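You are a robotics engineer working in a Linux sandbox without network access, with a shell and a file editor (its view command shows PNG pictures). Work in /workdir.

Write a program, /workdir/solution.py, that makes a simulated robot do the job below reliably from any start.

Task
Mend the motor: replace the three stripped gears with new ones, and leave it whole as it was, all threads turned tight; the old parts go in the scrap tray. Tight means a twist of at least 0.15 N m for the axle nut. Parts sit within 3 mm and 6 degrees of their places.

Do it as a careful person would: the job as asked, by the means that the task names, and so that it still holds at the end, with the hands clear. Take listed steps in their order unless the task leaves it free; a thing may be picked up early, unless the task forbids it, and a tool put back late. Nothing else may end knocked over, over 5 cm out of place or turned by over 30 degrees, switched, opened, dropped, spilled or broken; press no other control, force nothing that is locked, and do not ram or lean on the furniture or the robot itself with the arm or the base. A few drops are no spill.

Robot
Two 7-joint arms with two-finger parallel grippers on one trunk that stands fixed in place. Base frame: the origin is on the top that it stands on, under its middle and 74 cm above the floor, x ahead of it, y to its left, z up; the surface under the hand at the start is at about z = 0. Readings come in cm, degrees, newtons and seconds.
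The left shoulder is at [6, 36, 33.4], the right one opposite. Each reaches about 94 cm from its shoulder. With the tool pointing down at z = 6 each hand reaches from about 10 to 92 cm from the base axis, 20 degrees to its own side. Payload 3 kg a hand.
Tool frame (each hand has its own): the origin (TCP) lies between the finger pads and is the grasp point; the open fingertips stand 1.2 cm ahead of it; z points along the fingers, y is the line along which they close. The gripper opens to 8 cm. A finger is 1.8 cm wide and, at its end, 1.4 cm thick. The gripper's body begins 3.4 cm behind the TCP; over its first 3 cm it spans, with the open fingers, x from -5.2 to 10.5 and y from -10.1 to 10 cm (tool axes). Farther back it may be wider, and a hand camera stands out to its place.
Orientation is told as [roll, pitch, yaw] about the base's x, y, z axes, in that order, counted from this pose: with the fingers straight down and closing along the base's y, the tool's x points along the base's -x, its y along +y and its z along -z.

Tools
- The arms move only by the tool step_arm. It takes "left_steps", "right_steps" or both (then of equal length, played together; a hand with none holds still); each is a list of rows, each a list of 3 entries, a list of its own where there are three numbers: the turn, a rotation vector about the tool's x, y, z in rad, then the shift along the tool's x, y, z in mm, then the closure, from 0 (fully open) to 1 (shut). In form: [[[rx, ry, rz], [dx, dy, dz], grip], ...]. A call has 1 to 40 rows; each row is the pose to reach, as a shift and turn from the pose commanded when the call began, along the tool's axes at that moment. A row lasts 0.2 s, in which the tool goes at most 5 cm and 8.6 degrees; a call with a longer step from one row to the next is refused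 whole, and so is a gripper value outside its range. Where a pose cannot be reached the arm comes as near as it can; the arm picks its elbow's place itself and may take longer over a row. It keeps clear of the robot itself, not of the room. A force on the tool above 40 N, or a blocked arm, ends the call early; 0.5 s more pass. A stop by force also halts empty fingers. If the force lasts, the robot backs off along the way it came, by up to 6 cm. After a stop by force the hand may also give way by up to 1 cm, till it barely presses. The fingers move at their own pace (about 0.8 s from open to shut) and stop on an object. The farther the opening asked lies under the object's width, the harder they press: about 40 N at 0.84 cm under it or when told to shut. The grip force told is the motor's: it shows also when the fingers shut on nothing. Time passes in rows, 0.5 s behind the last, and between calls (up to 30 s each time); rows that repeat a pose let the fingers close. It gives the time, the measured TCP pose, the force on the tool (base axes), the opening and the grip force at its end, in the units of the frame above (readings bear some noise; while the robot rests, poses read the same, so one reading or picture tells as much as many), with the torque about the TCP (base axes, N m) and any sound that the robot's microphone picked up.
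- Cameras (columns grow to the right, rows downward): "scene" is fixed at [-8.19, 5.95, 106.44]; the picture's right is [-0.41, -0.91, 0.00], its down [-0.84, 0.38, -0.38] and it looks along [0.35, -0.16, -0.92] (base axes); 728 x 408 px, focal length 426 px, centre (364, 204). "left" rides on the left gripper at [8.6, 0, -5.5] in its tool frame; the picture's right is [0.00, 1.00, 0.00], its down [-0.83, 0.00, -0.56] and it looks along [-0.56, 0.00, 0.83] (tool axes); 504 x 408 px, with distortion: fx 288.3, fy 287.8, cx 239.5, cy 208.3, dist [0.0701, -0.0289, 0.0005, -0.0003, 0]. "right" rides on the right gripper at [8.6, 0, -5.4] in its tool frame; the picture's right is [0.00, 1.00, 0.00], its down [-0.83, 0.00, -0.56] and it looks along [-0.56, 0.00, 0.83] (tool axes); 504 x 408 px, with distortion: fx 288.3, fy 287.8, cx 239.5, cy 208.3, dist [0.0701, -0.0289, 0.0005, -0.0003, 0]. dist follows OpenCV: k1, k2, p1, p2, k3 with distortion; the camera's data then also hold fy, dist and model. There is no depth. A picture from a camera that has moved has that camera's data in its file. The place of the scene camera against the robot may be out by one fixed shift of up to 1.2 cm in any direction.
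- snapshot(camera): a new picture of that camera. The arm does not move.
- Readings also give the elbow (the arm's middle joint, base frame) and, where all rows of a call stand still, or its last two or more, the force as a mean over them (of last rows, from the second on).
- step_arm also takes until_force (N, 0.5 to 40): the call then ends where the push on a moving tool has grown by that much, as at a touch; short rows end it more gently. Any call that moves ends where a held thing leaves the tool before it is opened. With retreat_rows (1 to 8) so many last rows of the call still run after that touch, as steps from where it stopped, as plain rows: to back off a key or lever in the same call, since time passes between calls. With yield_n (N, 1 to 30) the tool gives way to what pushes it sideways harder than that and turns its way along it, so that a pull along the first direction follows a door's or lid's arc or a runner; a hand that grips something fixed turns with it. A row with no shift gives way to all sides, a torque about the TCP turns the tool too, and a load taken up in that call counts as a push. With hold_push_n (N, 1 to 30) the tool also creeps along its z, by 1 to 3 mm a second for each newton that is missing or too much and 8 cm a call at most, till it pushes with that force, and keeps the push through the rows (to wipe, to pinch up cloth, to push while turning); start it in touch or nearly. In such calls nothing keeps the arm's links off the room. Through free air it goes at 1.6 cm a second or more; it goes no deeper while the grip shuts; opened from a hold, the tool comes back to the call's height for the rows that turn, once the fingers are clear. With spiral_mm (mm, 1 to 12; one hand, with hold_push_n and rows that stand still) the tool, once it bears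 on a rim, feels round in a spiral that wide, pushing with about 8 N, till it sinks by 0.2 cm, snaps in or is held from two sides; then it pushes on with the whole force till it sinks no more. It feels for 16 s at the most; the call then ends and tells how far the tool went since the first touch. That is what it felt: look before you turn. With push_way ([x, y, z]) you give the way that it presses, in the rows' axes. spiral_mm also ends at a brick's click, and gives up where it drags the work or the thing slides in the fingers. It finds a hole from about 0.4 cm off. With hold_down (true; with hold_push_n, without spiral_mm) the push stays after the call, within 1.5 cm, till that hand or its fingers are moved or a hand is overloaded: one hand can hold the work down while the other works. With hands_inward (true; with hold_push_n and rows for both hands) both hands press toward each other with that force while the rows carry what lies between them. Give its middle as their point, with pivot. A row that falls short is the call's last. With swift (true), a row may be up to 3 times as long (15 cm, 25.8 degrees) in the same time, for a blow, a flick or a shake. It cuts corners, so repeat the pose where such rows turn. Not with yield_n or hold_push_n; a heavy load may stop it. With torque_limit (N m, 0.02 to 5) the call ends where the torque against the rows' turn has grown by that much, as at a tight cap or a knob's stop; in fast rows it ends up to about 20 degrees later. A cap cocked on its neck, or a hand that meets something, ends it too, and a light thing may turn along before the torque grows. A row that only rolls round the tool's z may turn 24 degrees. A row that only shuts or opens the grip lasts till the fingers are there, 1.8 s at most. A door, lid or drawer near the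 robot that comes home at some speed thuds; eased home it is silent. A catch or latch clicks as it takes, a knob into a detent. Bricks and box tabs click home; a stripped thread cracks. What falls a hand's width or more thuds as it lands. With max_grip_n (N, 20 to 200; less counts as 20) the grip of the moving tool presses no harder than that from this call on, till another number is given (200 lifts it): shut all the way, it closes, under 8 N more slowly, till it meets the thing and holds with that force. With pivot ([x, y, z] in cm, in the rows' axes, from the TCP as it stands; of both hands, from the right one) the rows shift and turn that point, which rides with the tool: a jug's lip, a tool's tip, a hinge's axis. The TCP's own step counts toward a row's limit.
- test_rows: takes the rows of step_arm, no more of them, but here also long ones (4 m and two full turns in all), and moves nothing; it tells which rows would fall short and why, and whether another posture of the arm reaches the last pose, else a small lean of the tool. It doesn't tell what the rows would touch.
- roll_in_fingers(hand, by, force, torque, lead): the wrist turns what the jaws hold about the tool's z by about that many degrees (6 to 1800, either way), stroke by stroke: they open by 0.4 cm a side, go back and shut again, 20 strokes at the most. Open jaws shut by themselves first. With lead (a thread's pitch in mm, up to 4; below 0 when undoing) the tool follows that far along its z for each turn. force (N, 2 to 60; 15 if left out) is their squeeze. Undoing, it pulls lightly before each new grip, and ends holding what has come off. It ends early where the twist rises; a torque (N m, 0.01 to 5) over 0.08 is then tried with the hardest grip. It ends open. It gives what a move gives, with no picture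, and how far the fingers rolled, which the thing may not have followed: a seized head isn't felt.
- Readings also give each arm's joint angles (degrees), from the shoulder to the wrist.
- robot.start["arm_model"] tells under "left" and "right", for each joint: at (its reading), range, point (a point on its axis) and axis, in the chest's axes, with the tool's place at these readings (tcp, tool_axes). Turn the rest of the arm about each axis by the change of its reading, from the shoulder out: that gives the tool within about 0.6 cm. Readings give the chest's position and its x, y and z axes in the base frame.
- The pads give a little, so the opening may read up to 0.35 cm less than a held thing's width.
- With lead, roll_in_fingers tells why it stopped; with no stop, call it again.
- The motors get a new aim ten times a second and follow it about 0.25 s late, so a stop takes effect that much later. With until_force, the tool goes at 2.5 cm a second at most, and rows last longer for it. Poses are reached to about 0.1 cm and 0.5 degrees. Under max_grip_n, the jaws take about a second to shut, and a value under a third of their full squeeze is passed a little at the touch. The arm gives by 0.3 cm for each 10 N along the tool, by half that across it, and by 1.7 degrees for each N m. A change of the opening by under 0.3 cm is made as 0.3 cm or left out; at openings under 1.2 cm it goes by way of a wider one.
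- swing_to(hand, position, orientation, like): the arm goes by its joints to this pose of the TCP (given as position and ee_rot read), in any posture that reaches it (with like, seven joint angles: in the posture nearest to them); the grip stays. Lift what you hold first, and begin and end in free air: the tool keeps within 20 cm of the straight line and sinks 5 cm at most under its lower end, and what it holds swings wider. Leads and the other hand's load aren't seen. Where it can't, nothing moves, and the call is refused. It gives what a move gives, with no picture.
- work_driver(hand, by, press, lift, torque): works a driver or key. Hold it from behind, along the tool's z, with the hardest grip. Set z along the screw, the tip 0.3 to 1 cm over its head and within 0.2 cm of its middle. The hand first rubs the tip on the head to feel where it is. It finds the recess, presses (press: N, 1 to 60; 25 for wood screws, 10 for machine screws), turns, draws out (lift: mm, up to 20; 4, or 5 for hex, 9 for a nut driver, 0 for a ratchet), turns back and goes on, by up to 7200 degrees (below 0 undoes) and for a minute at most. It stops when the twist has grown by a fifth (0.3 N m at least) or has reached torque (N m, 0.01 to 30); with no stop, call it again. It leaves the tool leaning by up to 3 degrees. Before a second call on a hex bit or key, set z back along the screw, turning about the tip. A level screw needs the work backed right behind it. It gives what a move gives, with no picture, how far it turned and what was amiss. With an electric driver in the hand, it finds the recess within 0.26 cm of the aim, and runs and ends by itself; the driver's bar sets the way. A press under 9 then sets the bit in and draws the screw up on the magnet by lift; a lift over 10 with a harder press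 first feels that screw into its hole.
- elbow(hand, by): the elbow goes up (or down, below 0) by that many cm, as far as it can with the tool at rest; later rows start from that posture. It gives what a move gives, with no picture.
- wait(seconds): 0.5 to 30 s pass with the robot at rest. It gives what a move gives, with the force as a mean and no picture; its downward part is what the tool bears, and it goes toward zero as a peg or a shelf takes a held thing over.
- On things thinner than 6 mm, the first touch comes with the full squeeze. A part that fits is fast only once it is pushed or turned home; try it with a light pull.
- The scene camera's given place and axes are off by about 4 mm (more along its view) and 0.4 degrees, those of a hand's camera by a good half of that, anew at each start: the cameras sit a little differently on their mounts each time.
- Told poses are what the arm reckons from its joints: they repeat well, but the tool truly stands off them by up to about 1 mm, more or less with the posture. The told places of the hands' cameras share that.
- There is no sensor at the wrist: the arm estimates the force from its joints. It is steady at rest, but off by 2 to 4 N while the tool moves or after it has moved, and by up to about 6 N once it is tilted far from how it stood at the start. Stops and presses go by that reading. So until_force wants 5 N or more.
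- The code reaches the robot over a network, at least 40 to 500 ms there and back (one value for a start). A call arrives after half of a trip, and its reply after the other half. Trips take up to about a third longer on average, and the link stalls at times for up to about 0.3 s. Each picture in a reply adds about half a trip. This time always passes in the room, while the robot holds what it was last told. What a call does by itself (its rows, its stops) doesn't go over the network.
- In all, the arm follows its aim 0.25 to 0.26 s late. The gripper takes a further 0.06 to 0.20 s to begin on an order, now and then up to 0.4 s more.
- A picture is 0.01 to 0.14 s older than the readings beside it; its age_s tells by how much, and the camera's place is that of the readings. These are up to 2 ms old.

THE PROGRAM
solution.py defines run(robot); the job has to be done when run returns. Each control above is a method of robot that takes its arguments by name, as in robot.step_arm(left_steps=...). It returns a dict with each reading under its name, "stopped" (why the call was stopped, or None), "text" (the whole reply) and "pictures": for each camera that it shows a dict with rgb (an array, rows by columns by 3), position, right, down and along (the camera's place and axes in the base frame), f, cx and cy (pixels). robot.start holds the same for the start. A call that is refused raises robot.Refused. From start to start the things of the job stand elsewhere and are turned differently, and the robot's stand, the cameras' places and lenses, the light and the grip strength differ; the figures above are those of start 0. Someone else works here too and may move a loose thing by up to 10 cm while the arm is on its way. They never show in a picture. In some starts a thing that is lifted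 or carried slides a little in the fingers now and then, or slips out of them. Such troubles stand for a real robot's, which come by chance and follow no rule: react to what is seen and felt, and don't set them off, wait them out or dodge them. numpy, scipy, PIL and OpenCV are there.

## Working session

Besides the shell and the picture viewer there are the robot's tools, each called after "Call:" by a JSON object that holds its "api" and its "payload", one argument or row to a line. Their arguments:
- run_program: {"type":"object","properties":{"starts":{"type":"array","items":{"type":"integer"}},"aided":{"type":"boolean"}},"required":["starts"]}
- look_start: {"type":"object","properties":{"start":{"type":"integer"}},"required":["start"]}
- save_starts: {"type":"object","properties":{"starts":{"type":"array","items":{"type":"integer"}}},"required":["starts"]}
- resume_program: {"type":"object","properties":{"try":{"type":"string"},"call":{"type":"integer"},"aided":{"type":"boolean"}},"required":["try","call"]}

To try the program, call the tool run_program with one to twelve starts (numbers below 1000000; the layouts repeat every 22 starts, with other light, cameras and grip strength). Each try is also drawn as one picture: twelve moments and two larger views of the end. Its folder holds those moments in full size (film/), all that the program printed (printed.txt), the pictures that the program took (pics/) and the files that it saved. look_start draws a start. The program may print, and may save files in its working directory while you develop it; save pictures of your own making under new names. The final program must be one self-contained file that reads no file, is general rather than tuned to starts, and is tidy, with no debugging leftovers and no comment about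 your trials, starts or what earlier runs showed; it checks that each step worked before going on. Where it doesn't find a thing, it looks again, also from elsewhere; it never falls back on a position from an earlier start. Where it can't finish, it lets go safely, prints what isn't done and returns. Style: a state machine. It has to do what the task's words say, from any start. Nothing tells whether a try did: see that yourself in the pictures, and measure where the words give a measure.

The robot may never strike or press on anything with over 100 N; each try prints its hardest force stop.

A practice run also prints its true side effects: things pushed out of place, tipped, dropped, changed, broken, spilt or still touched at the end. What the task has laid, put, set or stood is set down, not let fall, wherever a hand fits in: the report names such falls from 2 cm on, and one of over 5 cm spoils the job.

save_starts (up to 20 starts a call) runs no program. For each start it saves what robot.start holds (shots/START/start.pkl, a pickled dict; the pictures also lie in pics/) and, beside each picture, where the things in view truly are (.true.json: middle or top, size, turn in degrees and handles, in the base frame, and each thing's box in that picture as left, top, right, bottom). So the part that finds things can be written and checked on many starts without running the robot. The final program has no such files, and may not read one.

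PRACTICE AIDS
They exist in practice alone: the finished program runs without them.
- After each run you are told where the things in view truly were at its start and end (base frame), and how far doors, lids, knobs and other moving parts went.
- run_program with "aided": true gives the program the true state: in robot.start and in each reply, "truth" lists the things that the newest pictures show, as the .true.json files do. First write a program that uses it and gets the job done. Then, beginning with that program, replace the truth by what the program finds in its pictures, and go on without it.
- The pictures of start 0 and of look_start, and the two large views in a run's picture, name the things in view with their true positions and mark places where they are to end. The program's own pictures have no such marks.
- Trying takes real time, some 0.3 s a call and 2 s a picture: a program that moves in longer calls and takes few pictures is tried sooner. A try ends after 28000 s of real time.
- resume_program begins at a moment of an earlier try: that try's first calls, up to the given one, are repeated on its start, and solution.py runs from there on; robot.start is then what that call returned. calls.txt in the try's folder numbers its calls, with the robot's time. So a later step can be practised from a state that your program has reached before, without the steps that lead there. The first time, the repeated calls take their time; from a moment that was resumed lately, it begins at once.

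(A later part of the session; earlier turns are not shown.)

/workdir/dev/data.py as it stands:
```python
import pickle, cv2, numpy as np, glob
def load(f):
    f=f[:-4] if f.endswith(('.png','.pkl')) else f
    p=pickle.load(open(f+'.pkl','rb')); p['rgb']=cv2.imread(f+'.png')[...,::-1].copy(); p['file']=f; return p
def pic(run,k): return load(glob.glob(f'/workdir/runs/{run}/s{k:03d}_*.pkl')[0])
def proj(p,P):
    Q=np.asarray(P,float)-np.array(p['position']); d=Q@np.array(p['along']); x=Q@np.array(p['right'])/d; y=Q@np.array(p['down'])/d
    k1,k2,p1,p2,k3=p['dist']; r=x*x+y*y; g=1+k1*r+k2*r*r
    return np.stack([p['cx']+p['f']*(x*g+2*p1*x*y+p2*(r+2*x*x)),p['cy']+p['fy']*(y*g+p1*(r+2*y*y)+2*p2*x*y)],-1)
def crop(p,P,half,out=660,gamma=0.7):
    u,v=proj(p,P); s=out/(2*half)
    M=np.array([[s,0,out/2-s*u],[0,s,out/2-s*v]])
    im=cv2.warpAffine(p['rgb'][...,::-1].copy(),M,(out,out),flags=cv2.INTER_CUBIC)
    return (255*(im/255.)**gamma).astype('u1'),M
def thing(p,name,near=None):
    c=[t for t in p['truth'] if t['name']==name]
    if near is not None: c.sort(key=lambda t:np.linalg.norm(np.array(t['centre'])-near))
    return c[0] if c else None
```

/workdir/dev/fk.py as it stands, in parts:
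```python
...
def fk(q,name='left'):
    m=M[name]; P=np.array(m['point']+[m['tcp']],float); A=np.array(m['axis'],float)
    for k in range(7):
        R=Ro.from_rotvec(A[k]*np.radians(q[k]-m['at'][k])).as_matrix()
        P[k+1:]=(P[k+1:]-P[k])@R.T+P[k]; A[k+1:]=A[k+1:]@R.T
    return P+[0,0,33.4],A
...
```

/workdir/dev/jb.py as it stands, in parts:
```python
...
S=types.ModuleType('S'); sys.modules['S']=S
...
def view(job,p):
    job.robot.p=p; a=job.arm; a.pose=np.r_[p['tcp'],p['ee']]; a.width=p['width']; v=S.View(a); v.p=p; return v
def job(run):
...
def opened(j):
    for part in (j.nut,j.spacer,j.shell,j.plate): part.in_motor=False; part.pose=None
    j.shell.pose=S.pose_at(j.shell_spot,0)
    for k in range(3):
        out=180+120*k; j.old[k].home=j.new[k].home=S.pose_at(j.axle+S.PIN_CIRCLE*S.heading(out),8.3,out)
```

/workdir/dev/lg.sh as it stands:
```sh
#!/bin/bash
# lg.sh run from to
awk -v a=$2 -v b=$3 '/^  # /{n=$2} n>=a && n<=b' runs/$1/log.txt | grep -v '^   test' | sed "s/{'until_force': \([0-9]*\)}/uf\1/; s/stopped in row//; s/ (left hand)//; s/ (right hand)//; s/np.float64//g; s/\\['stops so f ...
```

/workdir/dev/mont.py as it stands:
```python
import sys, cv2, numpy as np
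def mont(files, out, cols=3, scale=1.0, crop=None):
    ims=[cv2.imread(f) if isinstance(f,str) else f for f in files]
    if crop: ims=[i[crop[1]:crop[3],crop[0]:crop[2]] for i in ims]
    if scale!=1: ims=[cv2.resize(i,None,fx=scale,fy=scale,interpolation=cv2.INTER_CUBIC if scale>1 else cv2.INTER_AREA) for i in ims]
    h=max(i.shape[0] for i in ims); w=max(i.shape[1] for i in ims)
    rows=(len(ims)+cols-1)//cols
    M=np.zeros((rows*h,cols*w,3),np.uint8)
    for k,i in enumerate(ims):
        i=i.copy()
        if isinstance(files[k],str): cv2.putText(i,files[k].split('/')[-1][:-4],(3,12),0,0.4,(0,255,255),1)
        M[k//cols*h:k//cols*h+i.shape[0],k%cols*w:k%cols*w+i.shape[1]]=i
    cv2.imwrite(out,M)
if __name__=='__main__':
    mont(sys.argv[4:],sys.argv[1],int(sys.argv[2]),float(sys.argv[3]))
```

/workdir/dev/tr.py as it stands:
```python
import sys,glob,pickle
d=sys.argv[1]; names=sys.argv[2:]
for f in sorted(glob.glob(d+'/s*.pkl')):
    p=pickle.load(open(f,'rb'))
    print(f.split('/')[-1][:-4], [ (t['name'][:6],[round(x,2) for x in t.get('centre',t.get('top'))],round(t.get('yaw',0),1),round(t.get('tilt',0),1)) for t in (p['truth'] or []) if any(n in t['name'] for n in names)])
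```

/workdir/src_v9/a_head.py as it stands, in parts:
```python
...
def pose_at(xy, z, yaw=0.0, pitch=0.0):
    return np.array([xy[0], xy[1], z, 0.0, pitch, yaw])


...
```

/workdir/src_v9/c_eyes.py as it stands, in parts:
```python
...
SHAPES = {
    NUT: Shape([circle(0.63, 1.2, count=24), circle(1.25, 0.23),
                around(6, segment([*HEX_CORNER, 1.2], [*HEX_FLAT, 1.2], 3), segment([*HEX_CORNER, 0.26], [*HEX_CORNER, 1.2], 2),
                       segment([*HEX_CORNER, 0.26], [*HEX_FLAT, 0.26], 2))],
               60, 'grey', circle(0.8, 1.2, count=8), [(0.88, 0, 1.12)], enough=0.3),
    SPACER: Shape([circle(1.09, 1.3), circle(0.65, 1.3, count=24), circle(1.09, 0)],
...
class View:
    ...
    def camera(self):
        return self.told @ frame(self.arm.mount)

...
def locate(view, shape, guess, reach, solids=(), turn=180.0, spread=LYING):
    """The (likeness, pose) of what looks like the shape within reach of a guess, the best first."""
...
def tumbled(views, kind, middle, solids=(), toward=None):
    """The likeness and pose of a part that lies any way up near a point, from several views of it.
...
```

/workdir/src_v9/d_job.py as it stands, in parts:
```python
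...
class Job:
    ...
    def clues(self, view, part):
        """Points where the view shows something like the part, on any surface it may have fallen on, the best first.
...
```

```bash
cd /workdir && dev/lg.sh 041_start290 220 304 330 | grep -v "^STATE\|   pic" | sed 's/out of reach, approached as far as the arm can/OOR/' | cut -c1-300
```

```text
  # 220 545.8 r966   [22.82,-21.92,3.71] [0.1,0.0,-119.9] [-1.0,-1.6,-1.4] 4.2 [75.9,36.6,-2.0,114.1,2.4,29.2,-47.7]  
  # 221 547.5 r969   [22.81,-21.87,6.25] [0.1,0.0,-119.9] [-0.7,-1.3,-1.8] 4.2 [75.8,33.3,-2.0,115.0,2.0,31.6,-47.4]  
  # 222 548.7 r970   [22.79,-21.93,8.79] [0.1,0.0,-119.9] [0.9,-1.6,-3.2] 4.2 [75.7,30.2,-1.9,115.5,1.6,34.2,-47.1]  
  . HELD [ -0.06  -0.02  -1.41   0.05   0.09 122.33] [ -0.    -0.02  -1.41   0.04   0.08 121.36]
  # 225 551.0 r975   [22.93,-21.85,17.84] [0.3,-0.1,-119.8] [-0.6,-3.2,-3.1] 0.75 [74.9,20.2,-1.2,115.5,0.5,44.0,-46.4] STOP  5: the held thing left the tool ['heard: thud']
fit: the part has left the fingers
  # 227 552.9 r978   [22.93,-21.83,17.8] [0.2,-0.1,-119.8] [-1.2,-3.1,-2.7] 5.34 [74.9,20.2,-1.2,115.5,0.5,44.1,-46.5]  
  # 229 554.8 r980   [23.13,-21.44,22.03] [0.2,-0.1,-119.8] [-0.1,-2.3,-1.8] 7.95 [74.2,15.9,-0.8,114.9,0.2,49.0,-46.6]  
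  # 230 555.8 r981   [23.14,-21.46,22.03] [-0.2,0.2,-120.4] [-1.2,-1.8,-2.3] 7.95 [74.1,16.2,-0.7,114.3,0.2,49.8,-47.2]  
  # 233 559.1 r986   [23.23,-27.39,22.02] [-0.1,0.1,-119.8] [0.4,-0.7,-2.1] 7.95 [74.5,25.3,0.3,100.4,-0.2,54.4,-44.9]  
  # 234 560.8 r988   [23.14,-27.5,7.14] [0.0,0.0,-119.8] [-3.0,-0.9,-2.4] 7.95 [74.9,39.4,0.0,101.7,0.0,38.9,-44.9]  
  # 237 564.6 r992   [20.58,-22.91,7.26] [0.4,0.3,179.8] [-0.9,-1.4,-1.7] 7.95 [64.4,33.1,11.6,114.4,-12.0,33.1,-96.1]  
  # 238 565.5 r993   [20.57,-22.95,7.18] [-0.1,0.1,179.9] [-0.3,-1.2,-2.3] 7.95 [64.4,33.4,11.7,113.9,-11.7,33.8,-96.2]  
  . EXAMINE [ 20.04 -26.22   0.6 ] 0.6602765680531535 [ 20.51 -25.43   1.74  -0.15   0.14  17.73]
FOUND [ 20.52 -25.42   1.74   0.     0.    17.73]
LEANT
  # 241 574.4 r1006   [21.28,-23.66,9.24] [0.6,39.6,102.3] [-2.3,-2.8,-4.5] 5.55 [102.7,41.9,-38.0,126.5,-44.1,-32.9,-128.5] STOP  17: the arm was blocked ['the left forearm leant on something, up to 38 N']
reach_for_loose_part:  17: the arm was blocked; the commanded pose is now the measured one
LEANT
  # 244 576.1 r1010   [21.62,-23.7,9.63] [0.4,39.7,102.8] [-0.2,-2.7,-2.1] 5.55 [101.2,40.6,-36.4,127.0,-42.8,-31.7,-130.5]  ['the left forearm leant on something, up to 15 N']
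LEANT
  # 245 577.1 r1012   [21.48,-23.64,9.76] [0.5,39.5,102.7] [-0.9,-2.8,-3.5] 5.55 [101.1,40.2,-36.2,127.1,-43.2,-31.5,-130.4] STOP  2: the arm was blocked ['the left forearm leant on something, up to 26 N']
recover: the arm does not get clear of the table
HARD elbow [' trunk or arm so far: 34 N']
LEANT
  # 247 578.7 r1015 elbow {'by': 15} [21.98,-23.67,10.07] [0.4,39.8,102.9] [-0.6,-2.4,-3.3] 5.55 [99.0,39.1,-34.2,127.5,-41.7,-30.7,-133.2] STOP stopped: the arm was blocked (forearm on something outside) ['the left forearm leant on something, up to 41 N']
LEANT
  # 249 583.5 r1020   [20.98,-25.41,21.93] [-0.2,0.0,-179.8] [0.7,-1.6,-3.8] 7.95 [58.1,22.5,19.9,106.6,-9.4,52.7,-97.4]  ['the left forearm leant on something, up to 5 N']
  # 250 584.4 r1021   [20.99,-25.4,21.92] [-0.1,0.0,-179.9] [0.7,-1.6,-3.6] 7.95 [58.1,22.5,19.9,106.7,-9.4,52.5,-97.6]  
  # 252 587.2 r1026 elbow {'by': 15} [21.01,-25.44,22.02] [-0.1,0.0,-179.9] [-0.1,-2.0,-4.4] 7.95 [58.1,22.4,19.9,106.6,-9.4,52.7,-97.6]  
  # 254 588.8 r1027   [20.44,-22.13,22.0] [0.5,0.2,179.6] [-1.5,-2.5,-2.3] 7.95 [56.2,16.8,20.8,115.2,-8.0,48.8,-99.0]  
  # 255 590.5 r1029   [20.32,-22.05,7.14] [-0.1,-0.1,-179.9] [0.1,-1.4,-4.4] 7.95 [58.9,33.1,16.9,115.7,-16.7,33.6,-92.6]  
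  # 257 592.1 r1031 elbow {'by': 15} [20.3,-22.02,7.15] [-0.1,0.0,-179.9] [0.0,-1.1,-4.2] 7.95 [58.9,33.1,16.9,115.8,-16.7,33.5,-92.6]  
  # 259 595.2 r1034   [22.91,-26.59,7.15] [-0.4,-0.1,-119.6] [0.2,-0.1,-3.1] 7.95 [70.1,38.3,5.0,103.8,-4.5,38.2,-42.1]  
  # 260 596.2 r1035   [22.9,-26.6,7.27] [0.0,0.3,-120.3] [-0.6,-1.6,-2.6] 7.95 [70.4,38.2,4.8,103.9,-5.1,38.4,-42.1]  
  . EXAMINE [ 19.84 -25.4    0.6 ] 0.6934746185683224 [ 20.37 -25.51   1.57   0.67  -0.03 124.34]
FOUND [ 20.38 -25.51   1.57   0.     0.   124.34]
  # 263 605.9 r1048   [21.0,-24.47,9.11] [-0.2,43.4,100.5] [1.4,-1.0,-3.8] 5.55 [51.1,35.9,21.8,109.8,-160.2,6.8,-35.8]  
  # 264 606.9 r1049   [20.45,-25.52,9.22] [-0.2,44.8,94.2] [-1.8,-2.5,-3.0] 5.55 [42.6,40.2,30.9,107.5,-163.8,5.7,-42.6]  
  # 265 607.8 r1049   [20.36,-25.53,9.03] [0.5,44.9,94.9] [-1.7,-2.7,-4.7] 5.55 [40.4,41.3,33.0,107.9,-161.9,6.3,-45.8]  
  # 267 609.9 r1053   [20.5,-25.46,5.47] [-0.3,45.2,94.2] [-1.1,0.7,-3.7] 5.55 [37.2,47.4,35.6,107.5,-161.6,10.6,-51.6]  
  # 268 612.2 r1056  uf7 [20.63,-25.36,3.16] [-0.4,45.2,94.2] [-0.6,-0.6,0.7] 5.55 [28.6,55.7,42.8,108.2,-155.4,15.2,-67.6]  
  # 270 614.0 r1059   [20.62,-25.34,3.18] [0.1,45.0,94.2] [1.9,-3.7,0.8] 4.2 [28.6,55.8,42.7,107.9,-155.3,14.4,-67.7]  
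  # 271 615.8 r1062   [20.57,-25.35,5.62] [0.0,45.0,94.1] [-2.5,-2.5,-4.6] 4.2 [28.7,52.0,42.8,109.2,-152.7,12.8,-67.9]  
  # 272 616.9 r1064   [20.6,-25.35,8.11] [0.0,45.0,94.1] [-1.1,-0.1,-4.7] 4.2 [28.8,48.0,42.7,110.3,-149.9,10.8,-68.1]  
  . HELD [  1.1    0.07  -1.17  45.    -0.15 -89.95] [  1.14   0.    -1.13  45.     0.21 -90.31]
  # 274 619.3 r1069 elbow {'by': 15} [20.62,-25.36,8.1] [0.0,45.0,94.1] [-2.3,-3.4,-3.5] 4.2 [37.6,43.5,35.1,108.2,-160.5,7.7,-50.3]  
  # 276 626.0 r1081   [31.07,-1.2,34.13] [0.0,44.7,127.8] [-1.9,-1.8,-3.8] 4.2 [-73.7,48.3,125.0,156.9,-88.7,32.5,-114.3]  
  # 277 631.6 r1090   [57.36,44.02,33.99] [0.5,45.2,-165.1] [-1.4,-2.6,-1.0] 4.2 [-122.7,39.8,112.8,144.6,-92.3,31.1,-108.7]  
  # 278 633.4 r1093   [63.97,54.11,34.12] [-0.2,45.0,-149.8] [-0.8,0.0,-2.1] 4.2 [-108.2,31.3,94.9,128.7,-89.3,33.6,-103.4]  
ROLLED OVER [-108.2   31.3   94.9  128.7  -89.3   33.6 -103.4]
  # 279 634.9 r1096   [63.93,54.07,42.0] [0.1,44.8,-149.7] [-1.5,-0.7,-2.3] 4.2 [-115.1,34.8,107.4,125.5,-78.2,41.2,-114.7]  
HARD swing_to [' trunk or arm so far: 34 N', ' the hardest at 42 N']
  # 280 638.0 r1101 swing_to  [64.2,48.74,39.25] [3.4,35.3,-74.3] [-6.3,5.1,-4.4] 4.2 [-62.0,20.7,69.9,100.2,-52.7,88.9,-57.6] STOP stopped: the force on the tool passed its limit at 42 N (the readings are from after the stop) 
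  # 282 641.6 r1107   [64.0,53.76,39.36] [-0.6,44.3,-150.2] [-0.8,-1.1,-2.9] 4.2 [-114.0,31.7,104.1,126.9,-79.2,37.7,-112.3]  
set_aside: the elbow rolls over on the way
  # 284 643.1 r1110   [64.02,53.73,42.01] [-0.5,44.1,-150.2] [-0.6,-2.4,-2.5] 1.77 [-115.3,33.3,107.6,125.3,-76.1,40.9,-115.8] STOP  2: the held thing left the tool ['heard: thud']
recover: the part has left the fingers
  # 286 645.0 r1112   [64.03,53.74,41.98] [-0.6,44.2,-150.2] [-0.5,-2.3,-2.6] 5.37 [-115.2,33.2,107.5,125.3,-76.2,40.9,-115.7]  
  # 287 645.9 r1113   [64.03,53.74,41.98] [-0.6,44.2,-150.2] [-0.6,-2.3,-2.6] 5.37 [-115.2,33.2,107.5,125.3,-76.2,40.9,-115.7]  
  # 288 649.1 r1117 swing_to  [70.87,35.48,37.41] [45.3,9.8,-90.5] [-1.0,-1.4,-2.0] 5.37 [-51.9,4.3,49.1,124.8,-47.5,9.1,-54.6] STOP stopped: the force on the tool passed its limit at 40 N (the readings are from after the stop) 
  # 289 650.3 r1118 elbow {'by': 15} [70.85,35.44,37.37] [45.1,9.9,-90.6] [-1.5,-1.1,-2.6] 5.37 [-51.9,4.3,49.2,124.8,-47.3,9.3,-54.9]  
  # 291 654.3 r1122   [63.58,54.06,37.41] [0.1,-0.1,-30.4] [1.3,-2.4,-2.1] 7.98 [-55.4,10.5,40.9,101.9,-7.2,70.1,-43.0]  
  # 292 656.0 r1123   [63.61,53.92,21.97] [0.1,-0.1,-30.0] [-0.2,-2.2,-1.1] 7.98 [-53.7,20.9,38.7,113.5,-16.8,51.0,-36.1]  
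  # 294 658.9 r1128 elbow {'by': 15} [63.6,53.94,21.99] [0.1,-0.1,-30.0] [-0.1,-3.2,-0.7] 7.98 [-40.5,18.1,24.5,113.8,-9.7,49.9,-40.8]  
  # 296 664.3 r1134   [61.37,68.43,22.04] [0.1,23.7,-173.0] [-2.2,-2.4,-2.8] 7.98 [-71.4,21.5,40.5,122.1,-7.6,20.1,-202.0]  
  # 297 665.5 r1135   [62.61,69.17,22.08] [-0.2,25.3,-180.0] [-0.8,-1.4,-0.9] 7.98 [-77.1,26.5,46.4,118.8,-10.9,21.6,-207.9]  
  # 298 667.2 r1137   [62.46,69.06,5.05] [0.0,24.8,-180.0] [0.5,-2.5,-2.4] 7.98 [-67.6,47.7,32.2,113.4,-39.2,7.9,-190.0]  
  # 300 669.1 r1140 elbow {'by': 15} [62.39,69.14,5.05] [0.0,24.8,-179.8] [-1.0,-1.4,-0.8] 7.98 [-59.6,43.9,26.2,115.7,-14.5,4.8,-208.6]  
  # 302 672.7 r1142   [60.71,67.98,12.21] [0.0,25.2,-119.9] [0.1,-1.5,-1.9] 7.98 [-16.0,28.0,-15.9,122.0,-30.9,10.6,-119.2]  
  # 303 673.7 r1143   [60.65,68.15,12.23] [-0.1,25.2,-120.1] [1.0,-1.4,-2.3] 7.98 [-16.3,28.0,-15.7,122.0,-30.9,10.6,-119.6]  
  . EXAMINE [68.5  69.14  0.6 ] 0.7746552498019632 [  67.75   69.46   -0.06    0.12   -0.57 -108.71]
FOUND [  67.75   69.46    0.      0.      0.   -108.71]
```

```bash
cd /workdir && cat dev/fk.py; grep -n "hardest press\|leant" -r runs/041_start290/calls.txt | head -5; ls runs/041_start290/*.png | sed -n 30,60p
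```

```text
import pickle,numpy as np
from scipy.spatial.transform import Rotation as Ro
M=pickle.load(open('/workdir/shots/0/start.pkl','rb'))['arm_model']
def fk(q,name='left'):
    m=M[name]; P=np.array(m['point']+[m['tcp']],float); A=np.array(m['axis'],float)
    for k in range(7):
        R=Ro.from_rotvec(A[k]*np.radians(q[k]-m['at'][k])).as_matrix()
        P[k+1:]=(P[k+1:]-P[k])@R.T+P[k]; A[k+1:]=A[k+1:]@R.T
    return P+[0,0,33.4],A
if __name__=='__main__':
    np.set_printoptions(precision=1,suppress=True,linewidth=200)
    for q in ([-131.0,-61.5,126.0,119.7,58.0,32.2,49.2],[-106.3,-64.1,112.4,122.7,59.3,47.4,61.1],[35.7,21.7,-17.8,156.3,66.5,7.1,-141.0],[-41.1,-17.1,123.0,149.8,35.6,24.9,99.4]):
        P,A=fk(q); print('upper',P[2],'elbow',P[3],'fore end',P[4],'wrist',P[6],'tcp',P[7],'axis6',A[5])
runs/041_start290/s028_scrap_stripped.png
runs/041_start290/s029_scrap_stripped.png
runs/041_start290/s030_reach_for_loose_part_new.png
runs/041_start290/s031_carry_new.png
runs/041_start290/s032_fit_new.png
runs/041_start290/s033_check_seat_new.png
runs/041_start290/s034_reach_for_loose_part_new.png
runs/041_start290/s035_carry_new.png
runs/041_start290/s036_recover_new.png
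runs/041_start290/s037_search_new.png
runs/041_start290/s038_search_new.png
runs/041_start290/s039_search_new.png
runs/041_start290/s040_recover_new.png
runs/041_start290/s041_recover_new.png
runs/041_start290/s042_search_new.png
runs/041_start290/s043_search_new.png
runs/041_start290/s044_search_new.png
runs/041_start290/s045_reach_for_loose_part_new.png
runs/041_start290/s046_carry_new.png
runs/041_start290/s047_recover_new.png
runs/041_start290/s048_recover_new.png
runs/041_start290/s049_search_new.png
runs/041_start290/s050_search_new.png
runs/041_start290/s051_search_new.png
runs/041_start290/s052_reach_for_loose_part_new.png
runs/041_start290/s053_carry_new.png
runs/041_start290/s054_recover_new.png
runs/041_start290/s055_search_new.png
runs/041_start290/s056_search_new.png
runs/041_start290/s057_search_new.png
runs/041_start290/s058_reach_for_loose_part_new.png
```

```bash
cd /workdir/dev && python - <<'P'
from fk import *
np.set_printoptions(precision=1,suppress=True,linewidth=200)
for q in ([102.7,41.9,-38.0,126.5,-44.1,-32.9,-128.5],[42.6,40.2,30.9,107.5,-163.8,5.7,-42.6],[28.6,55.7,42.8,108.2,-155.4,15.2,-67.6],[75.9,36.6,-2.0,114.1,2.4,29.2,-47.7],[-62.0,20.7,69.9,100.2,-52.7,88.9,-57.6],[-51.9,4.3,49.1,124.8,-47.5,9.1,-54.6]):
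    P,A=fk(q); print('upper',P[2],'elbow',P[3],'p4',P[4],'p5',P[5],'wrist',P[6],'tcp',P[7],'axis6',A[5])
P
cd ..; d=runs/041_start290; python dev/mont.py v/m.png 3 1 $d/s038*.png $d/s039*.png $d/s040*.png $d/s045*.png  $d/s047*.png $d/s048*.png
```

```text
upper [ 1.4 15.4 56.9] elbow [ 5.2  9.6 52.6] p4 [24.5 -5.2 21.7] p5 [24.5 -5.2 21.7] wrist [ 20.  -17.4  17. ] tcp [ 21.3 -23.6   9.3] axis6 [ 0.7 -0.5  0.5]
upper [21.  22.2 57.5] elbow [22.1 15.4 53. ] p4 [ 25.6 -15.1  28.5] p5 [ 25.6 -15.1  28.5] wrist [ 20.  -18.5  16.3] tcp [ 20.5 -25.5   9.2] axis6 [-0.7 -0.5  0.5]
upper [28.9 23.5 51.2] elbow [29.2 16.9 46.2] p4 [ 27.7 -12.4  20.2] p5 [ 27.7 -12.4  20.2] wrist [ 20.  -18.3  10.2] tcp [ 20.6 -25.3   3.2] axis6 [-0.3 -0.7  0.7]
upper [10.6 17.7 58.8] elbow [12.5 11.4 53.9] p4 [ 20.1 -13.5  24.4] p5 [ 20.1 -13.5  24.4] wrist [ 22.8 -21.9  13.7] tcp [ 22.8 -21.9   3.7] axis6 [1.  0.3 0. ]
upper [11.2 45.9 63. ] elbow [19.3 44.6 62. ] p4 [58.  38.8 58.4] p5 [58.  38.8 58.4] wrist [65.2 43.  47.3] tcp [64.2 48.7 39.2] axis6 [0.3 0.8 0.5]
upper [ 7.5 37.9 64.9] elbow [15.7 38.3 64.5] p4 [51.1 39.1 47.6] p5 [51.1 39.1 47.6] wrist [63.8 34.3 44.4] tcp [70.9 35.5 37.4] axis6 [0.4 0.7 0.5]
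```

View /workdir/v/m.png

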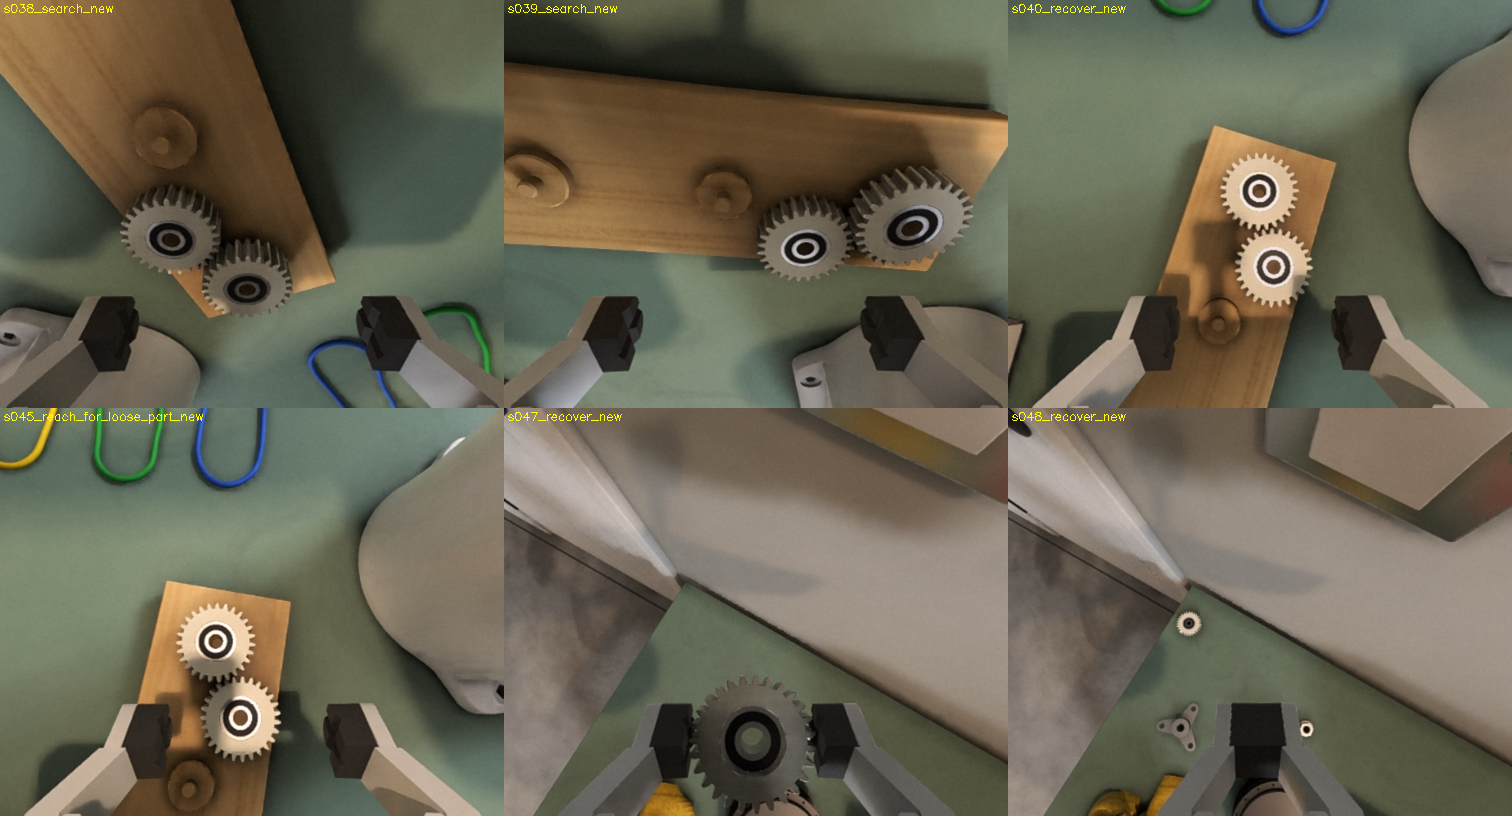

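```bash
cd /workdir && dev/lg.sh 041_start281 264 330 330 | grep -v "^STATE\|   pic" | sed 's/out of reach, approached as far as the arm can/OOR/' | cut -c1-260;  python dev/tr.py runs/041_start281 "planet gear" | sed -n 38,52p | cut -c1-200; grep -h "TUMBLED IN HAND" runs/03[3-8]*/log.txt runs/04*/log.txt | awk '{printf "%.2f ", $4}'
```

```text
  # 264 612.6 r1025   [24.12,-39.44,13.15] [0.2,0.3,-150.2] [0.4,1.1,0.1] 7.99 [50.8,67.2,48.9,58.7,-47.5,71.6,-56.5]  
  . EXAMINE [ 23.73 -39.75   0.6 ] 0.42120428798918863 [ 24.5  -39.53   2.34  12.85   2.76 178.46]
FOUND [ 24.5  -39.53   2.34  12.85   2.76 178.46]
  # 266 617.8 r1034 elbow {'by': 15} [24.15,-39.43,13.17] [0.2,0.3,-150.2] [0.3,1.1,0.1] 7.99 [50.8,67.2,48.9,58.7,-47.4,71.6,-56.5]  
  # 268 621.4 r1037   [24.45,-39.07,13.17] [-0.1,0.2,130.2] [0.1,0.7,0.3] 6.01 [47.0,70.4,57.1,59.5,-55.5,74.2,-134.1]  
  # 269 622.6 r1039   [24.29,-39.27,9.76] [-0.1,-0.4,130.8] [0.7,0.7,0.2] 6.01 [48.5,73.4,55.3,57.5,-55.7,72.4,-133.9]  
  # 270 624.0 r1040   [24.45,-39.18,5.88] [0.2,0.0,130.5] [0.2,0.7,0.9] 6.01 [49.0,76.3,53.4,57.2,-56.6,68.8,-134.3]  
  # 271 626.3 r1043  uf7 [24.52,-39.26,3.68] [0.2,0.0,130.0] [0.6,0.1,0.5] 6.01 [50.1,78.6,52.3,55.2,-56.8,67.6,-135.4]  
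  # 273 628.4 r1046   [24.53,-39.26,3.69] [0.2,0.1,130.0] [0.6,0.2,0.7] 4.22 [50.1,78.5,52.3,55.2,-56.8,67.6,-135.3]  
  # 274 630.2 r1048   [24.48,-39.23,6.24] [0.2,0.0,130.0] [0.5,-0.2,-1.6] 4.22 [49.2,75.9,53.0,57.0,-55.9,68.9,-135.0]  
  # 275 631.3 r1050   [24.51,-39.23,8.74] [0.3,0.0,130.0] [-0.1,-0.3,-0.2] 4.22 [48.6,73.5,53.7,58.1,-54.9,70.4,-135.0]  
  # 277 632.9 r1054   [24.49,-39.23,8.69] [0.2,0.1,130.0] [-0.2,-0.3,-0.3] 4.22 [48.6,73.5,53.7,58.1,-54.9,70.4,-134.9]  
TUMBLED IN HAND 0.24436299378294918 [ 23.43 -38.06   6.68  16.3   -0.22  52.62]
  . HELD [-0.18  0.19 -1.35 12.65  2.84 48.45] [  1.59   0.07  -2.06  16.23  -0.51 -77.38]
  # 278 635.9 r1059 elbow {'by': 15} [24.47,-39.23,8.75] [0.2,0.1,130.0] [0.2,-0.6,-0.7] 4.22 [55.8,66.2,36.3,59.6,-36.8,64.2,-139.8]  
fit: no way leads there
  # 281 639.1 r1065   [24.47,-39.12,10.05] [0.2,0.0,130.0] [0.8,-0.2,-0.6] 4.22 [55.3,64.8,36.7,60.5,-36.5,64.9,-139.8]  
  # 282 641.0 r1069   [23.89,-36.95,20.58] [0.2,0.0,130.0] [1.6,0.9,-1.0] 4.22 [50.4,52.0,40.7,69.4,-33.0,69.8,-139.2]  ['left hand OOR: row 5 (row 5: the arm would meet the other arm; short by 0.9 cm and 0.0 degrees)']
recover: the arm does not get clear of the table
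  . HELD [  1.59   0.07  -2.06  16.23  -0.51 -77.38] [  1.27  -0.    -2.03   9.87  -1.08 -78.28]
  # 285 643.4 r1074 elbow {'by': 15} [23.88,-36.98,20.57] [0.2,0.1,130.0] [2.4,1.1,0.6] 4.22 [59.3,47.4,25.5,70.2,-20.1,66.5,-144.6]  
  # 287 648.8 r1082   [23.44,-19.65,20.65] [-0.2,5.5,-86.1] [1.5,-0.1,-0.4] 4.22 [67.9,17.1,5.3,114.2,-3.3,54.2,-11.0]  
  # 288 653.6 r1089   [16.04,-5.72,19.83] [-0.8,10.0,44.8] [0.3,2.4,0.4] 4.22 [72.8,-9.2,2.6,153.2,16.8,31.3,106.2]  
  . HELD [  1.27  -0.    -2.03   9.87  -1.08 -78.28] [  1.04  -0.02  -1.91   6.13  -0.78 -79.2 ]
  # 290 656.0 r1093   [16.12,-5.68,13.48] [-0.8,6.2,45.6] [-0.2,0.1,1.8] 4.22 [72.0,1.4,4.4,153.3,12.8,21.8,110.4]  
  # 291 657.1 r1096   [16.16,-5.68,12.93] [-0.3,6.2,45.6] [-1.1,2.8,7.9] 4.22 [71.9,2.4,4.5,153.0,13.4,21.5,109.7]  
  # 292 658.7 r1099  uf7 [16.16,-5.71,12.93] [-0.3,6.2,45.7] [-0.3,1.2,2.3] 4.22 [71.8,2.5,4.6,153.0,13.3,21.6,109.8] STOP  4: touch 
AGAIN new gear [ 0.01 -0.05  0.62  0.09  0.04  0.17]
  # 293 660.7 r1103  uf10 [16.15,-5.66,12.93] [-0.3,6.2,45.7] [0.6,0.7,0.8] 4.22 [71.8,2.4,4.6,153.0,13.4,21.6,109.7] STOP  6: touch 
AGAIN new gear [-0.    0.    0.62  0.09  0.04  0.17]
SPIRAL new gear [-0.    0.    0.62  0.09  0.04  0.17]
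  # 294 666.6 r1117  {'hold_push_n': 8, 'spiral_mm': 3, 'push_way': [-0.10799935570602284, 0.005205338490329947, 0.9941373363968807]} [16.61,-5.24,12.18] [0.0,5.2,45.6] [0.3,0.3,2.5] 4.22 [71.2,3.4,4.5,153.2,11.7,21.1,110.3] STOP  3: it sank and bears again, o
fit: the bore does not find its post
  # 297 669.9 r1124   [16.56,-5.23,19.73] [-0.1,5.3,45.5] [1.7,-0.8,-0.2] 4.22 [70.0,-8.9,5.0,152.2,9.4,34.3,112.8]  
  # 299 671.6 r1127   [16.59,-5.24,19.7] [-0.1,5.3,45.5] [1.5,-0.8,0.0] 4.22 [70.0,-8.8,5.0,152.1,9.4,34.2,112.8]  
TUMBLED IN HAND 0.23358600140563407 [ 16.52  -6.16  18.87  37.12  -5.62 143.91]
  . HELD [  1.04  -0.02  -1.91   6.13  -0.78 -79.2 ] [-0.61 -0.62 -0.92 31.84 -4.92 98.89]
  # 301 679.1 r1139   [46.69,36.69,19.91] [0.7,-12.6,-7.3] [0.7,0.8,1.8] 4.22 [40.3,-20.1,-47.9,160.6,-31.9,23.7,13.7]  
  # 302 681.7 r1142   [62.28,52.53,19.65] [0.4,-19.8,-29.9] [-0.5,0.4,1.4] 4.22 [98.3,-27.8,-117.3,128.3,-19.5,26.9,-37.9]  
ROLLED OVER [  98.3  -27.8 -117.3  128.3  -19.5   26.9  -37.9]
  # 303 684.2 r1144   [62.18,52.54,42.04] [0.4,-19.9,-30.0] [-0.3,2.7,1.0] 4.22 [63.6,-19.6,-76.4,114.0,-6.7,56.0,-41.4]  
  # 304 687.3 r1148 swing_to  [40.4,11.89,45.99] [0.0,0.3,-74.9] [0.4,1.2,-1.4] 4.22 [34.4,-25.2,0.6,125.6,0.0,79.8,-39.9]  
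  # 306 692.6 r1156   [62.39,52.52,45.83] [0.5,-20.1,-29.8] [-0.7,1.0,1.0] 4.22 [13.8,-4.6,-33.0,109.0,13.9,61.9,-54.3]  
  # 307 696.6 r1164   [62.37,52.45,7.5] [0.5,-20.2,-30.0] [0.8,-0.3,0.6] 4.22 [3.6,30.5,-18.9,122.2,62.5,25.3,-98.2]  
  . HELD [-0.61 -0.62 -0.92 31.84 -4.92 98.89] [-1.08 -0.66 -0.75 31.98 -3.81 95.82]
  # 309 698.3 r1167   [62.58,52.36,4.98] [0.1,-20.0,-30.4] [-0.9,0.5,1.4] 4.22 [3.3,34.4,-18.3,120.0,66.0,25.4,-101.4]  
  # 310 700.9 r1171  uf7 [62.62,52.31,2.5] [-0.3,-19.8,-29.8] [-0.4,0.2,1.6] 4.22 [1.7,37.9,-16.3,118.1,68.7,24.5,-103.6]  
  # 311 704.0 r1175  uf6 [62.7,52.38,1.64] [-0.2,-20.0,-30.0] [0.1,0.7,2.6] 4.22 [0.9,39.1,-15.4,117.2,69.9,24.0,-104.9] STOP  12: touch 
  # 312 705.1 r1176   [62.7,52.38,1.63] [-0.2,-20.0,-30.0] [0.2,0.7,1.9] 5.41 [0.8,39.1,-15.4,117.2,70.0,24.0,-105.0]  
  # 313 706.7 r1177   [62.64,52.39,7.57] [-0.2,-19.9,-30.0] [0.7,1.1,0.2] 5.41 [4.1,30.8,-19.7,121.6,61.4,26.7,-97.1]  
  # 314 708.2 r1179 elbow {'by': 15} [62.64,52.39,7.58] [-0.2,-20.0,-29.9] [0.5,2.0,0.8] 5.41 [-9.8,29.0,-5.4,122.9,51.4,21.3,-91.4]  
  # 316 711.0 r1181   [61.26,52.46,22.06] [0.0,-0.1,-30.2] [1.1,1.3,-1.2] 7.99 [2.0,13.2,-19.2,119.8,6.0,47.9,-50.9]  
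  # 317 712.0 r1182   [61.32,52.42,21.98] [0.0,-0.2,-30.2] [1.0,1.8,-0.2] 7.99 [2.0,13.3,-19.2,119.7,6.1,47.7,-51.0]  
  # 319 714.9 r1187 elbow {'by': 15} [61.32,52.42,21.98] [0.0,-0.2,-30.2] [1.0,1.8,-0.2] 7.99 [2.0,13.3,-19.2,119.7,6.1,47.7,-51.0]  
  # 321 716.5 r1189   [62.48,52.58,21.97] [0.1,0.2,-29.7] [-1.1,1.8,-0.6] 7.99 [2.0,15.3,-19.0,117.0,6.2,48.8,-50.2]  
  # 322 718.3 r1191   [62.52,52.66,7.28] [-0.1,-0.1,-29.7] [0.9,0.9,1.7] 7.99 [-2.3,31.3,-13.7,117.9,13.6,32.2,-55.4]  
  # 324 720.0 r1193 elbow {'by': 15} [62.5,52.61,7.17] [-0.1,-0.1,-29.8] [0.7,0.2,1.7] 7.99 [-2.4,31.4,-13.6,118.0,13.7,32.1,-55.5]  
  # 326 723.2 r1196   [62.51,52.1,7.27] [0.2,0.0,30.0] [1.0,-0.2,-0.1] 7.99 [10.4,33.6,-25.7,117.7,25.0,34.0,-2.6]  
  # 327 724.2 r1197   [62.47,52.06,7.12] [-0.3,0.0,29.8] [0.9,0.4,0.0] 7.99 [9.9,33.6,-25.2,117.7,25.6,33.8,-3.3]  
  . EXAMINE [62.95 52.36  0.6 ] 0.7383596709166376 [62.95 52.26 -0.01  0.07 -0.35 17.28]
FOUND [62.95 52.26  0.    0.    0.   17.28]
  # 329 729.4 r1206 elbow {'by': 15} [62.57,52.14,7.17] [-0.2,-0.1,29.8] [0.3,0.4,-0.2] 7.99 [2.2,31.9,-17.7,118.1,17.8,32.4,1.8]  
s037_check_seat_new [('planet', [11.6, -8.0, 8.9], -154.0, 0), ('planet', [16.7, -10.9, 8.9], 21.0, 0), ('planet', [24.4, -39.3, 2.9], -22.0, 0)]
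s038_reach_for_loose_part_new [('planet', [11.6, -8.0, 8.9], -154.0, 0), ('planet', [16.7, -10.9, 8.9], 21.0, 0), ('planet', [24.4, -39.3, 2.9], -22.0, 0)]
s039_recover_new [('planet', [11.6, -8.0, 8.9], -154.0, 0), ('planet', [16.7, -10.9, 8.9], 21.0, 0), ('planet', [24.4, -39.3, 2.9], -22.0, 0)]
s040_search_new [('planet', [11.6, -8.0, 8.9], -154.0, 0), ('planet', [16.7, -10.9, 8.9], 21.0, 0), ('planet', [24.4, -39.3, 2.9], -22.0, 0)]
s041_search_new [('planet', [11.6, -8.0, 8.9], -154.0, 0), ('planet', [16.7, -10.9, 8.9], 21.0, 0), ('planet', [24.4, -39.3, 2.9], -22.0, 0)]
s042_search_new [('planet', [11.6, -8.0, 8.9], -154.0, 0), ('planet', [16.7, -10.9, 8.9], 21.0, 0), ('planet', [24.4, -39.3, 2.9], -22.0, 0)]
s043_carry_new [('planet', [11.6, -8.0, 8.9], -154.0, 0), ('planet', [16.7, -10.9, 8.9], 21.0, 0), ('planet', [24.4, -39.2, 7.9], -22.0, 1)]
s044_recover_new [('planet', [11.6, -8.0, 8.9], -154.0, 0), ('planet', [16.7, -10.9, 8.9], 21.0, 0), ('planet', [24.4, -39.2, 7.9], -22.0, 1)]
s045_recover_new [('planet', [11.6, -8.0, 8.9], -154.0, 0), ('planet', [16.7, -10.9, 8.9], 21.0, 0), ('planet', [23.8, -36.9, 19.8], -22.0, 1)]
s046_carry_new [('planet', [11.6, -8.0, 8.9], -154.0, 0), ('planet', [16.7, -10.9, 8.9], 21.0, 0), ('planet', [23.8, -36.9, 19.8], -22.0, 1)]
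s047_fit_new [('planet', [11.6, -8.0, 8.9], -154.0, 0), ('planet', [16.7, -10.9, 8.9], 21.0, 0), ('planet', [15.9, -5.8, 19.0], -107.0, 10)]
s048_recover_new [('planet', [11.6, -8.0, 8.9], -154.0, 0), ('planet', [16.7, -10.9, 8.9], 21.0, 0), ('planet', [16.5, -5.3, 11.5], -100.0, 38)]
s049_carry_new [('planet', [11.6, -8.0, 8.9], -154.0, 0), ('planet', [16.7, -10.9, 8.9], 21.0, 0), ('planet', [16.5, -5.3, 19.0], -100.0, 38)]
s050_set_aside_new [('planet', [11.6, -8.0, 8.9], -154.0, 0), ('planet', [16.7, -10.9, 8.9], 21.0, 0), ('planet', [62.4, 52.4, 6.8], 178.0, 10)]
s051_search_new [('planet', [11.6, -8.0, 8.9], -154.0, 0), ('planet', [16.7, -10.9, 8.9], 21.0, 0), ('planet', [62.9, 52.2, 0.6], 177.0, 0)]
0.34 0.20 0.29 0.24 0.71 0.17 0.17 0.18 0.19 0.18 0.19 0.14 0.49 0.21 0.15 0.17 0.19 0.16 0.16 0.17 0.21 0.13 0.21 0.14 0.15 0.18 0.18 0.44 0.81 0.24 0.23 
```

```bash
cd /workdir/dev && cat > t50.py <<'P'
from jb import *
run='041_start281'
j=job(run); opened(j)
L=lambda k: view(j,load(glob.glob(f'/workdir/runs/{run}/s{k:03d}_*.pkl')[0]))
far,a,b=L(40),L(41),L(42)
part=j.new[2]; j.moves=[(part,j.fit)]; part.pose=S.pose_at([24.4,-39.3],3)
j.arm.pose=np.r_[far.p['tcp'],far.p['ee']]
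print(j.clues(far,part))
for z in (0,1.5,2.3): print(z,S.locate(far,S.SHAPES[S.NEW_GEAR],S.pose_at([24.4,-39.3],z),3))
pt=np.array([23.73,-39.75,0.6])
print(S.tumbled([a,b],S.NEW_GEAR,pt,[j.axle_solid],toward=far.camera[:3,3]))
print(S.tumbled([a,b],S.NEW_GEAR,np.array([24.4,-39.3,2.9]),[j.axle_solid],toward=far.camera[:3,3]))
print(far.camera[:3,3],a.camera[:3,3],b.camera[:3,3])
P
python t50.py; cd ..; d=runs/041_start281; python dev/mont.py v/m.png 3 1 $d/s040*.png $d/s041*.png $d/s042*.png
```

```text
[array([ 23.85, -39.72,   0.6 ]), array([ 25.22, -34.98,   2.1 ])]
0 [(np.float64(0.7787751374082005), array([ 23.85, -39.72,   0.  ,  -0.  ,   0.  ,  -0.  ]))]
1.5 [(np.float64(0.6566316209703383), array([ 24.33, -39.42,   1.5 ,   0.  ,  -0.  ,   4.89]))]
2.3 [(np.float64(0.6704316047638673), array([ 24.59, -39.26,   2.3 ,   0.  ,  -0.  ,   4.87]))]
(np.float64(0.42023045363290146), array([ 24.7 , -39.39,   2.48,  -0.35,  -0.15,   4.93]))
(np.float64(0.5213102215004662), array([ 24.48, -39.35,   2.27,  -0.13,   0.18,   4.81]))
[ 32.39 -34.45  27.46] [ 33.45 -41.19  12.58] [ 31.53 -34.98  18.66]
```

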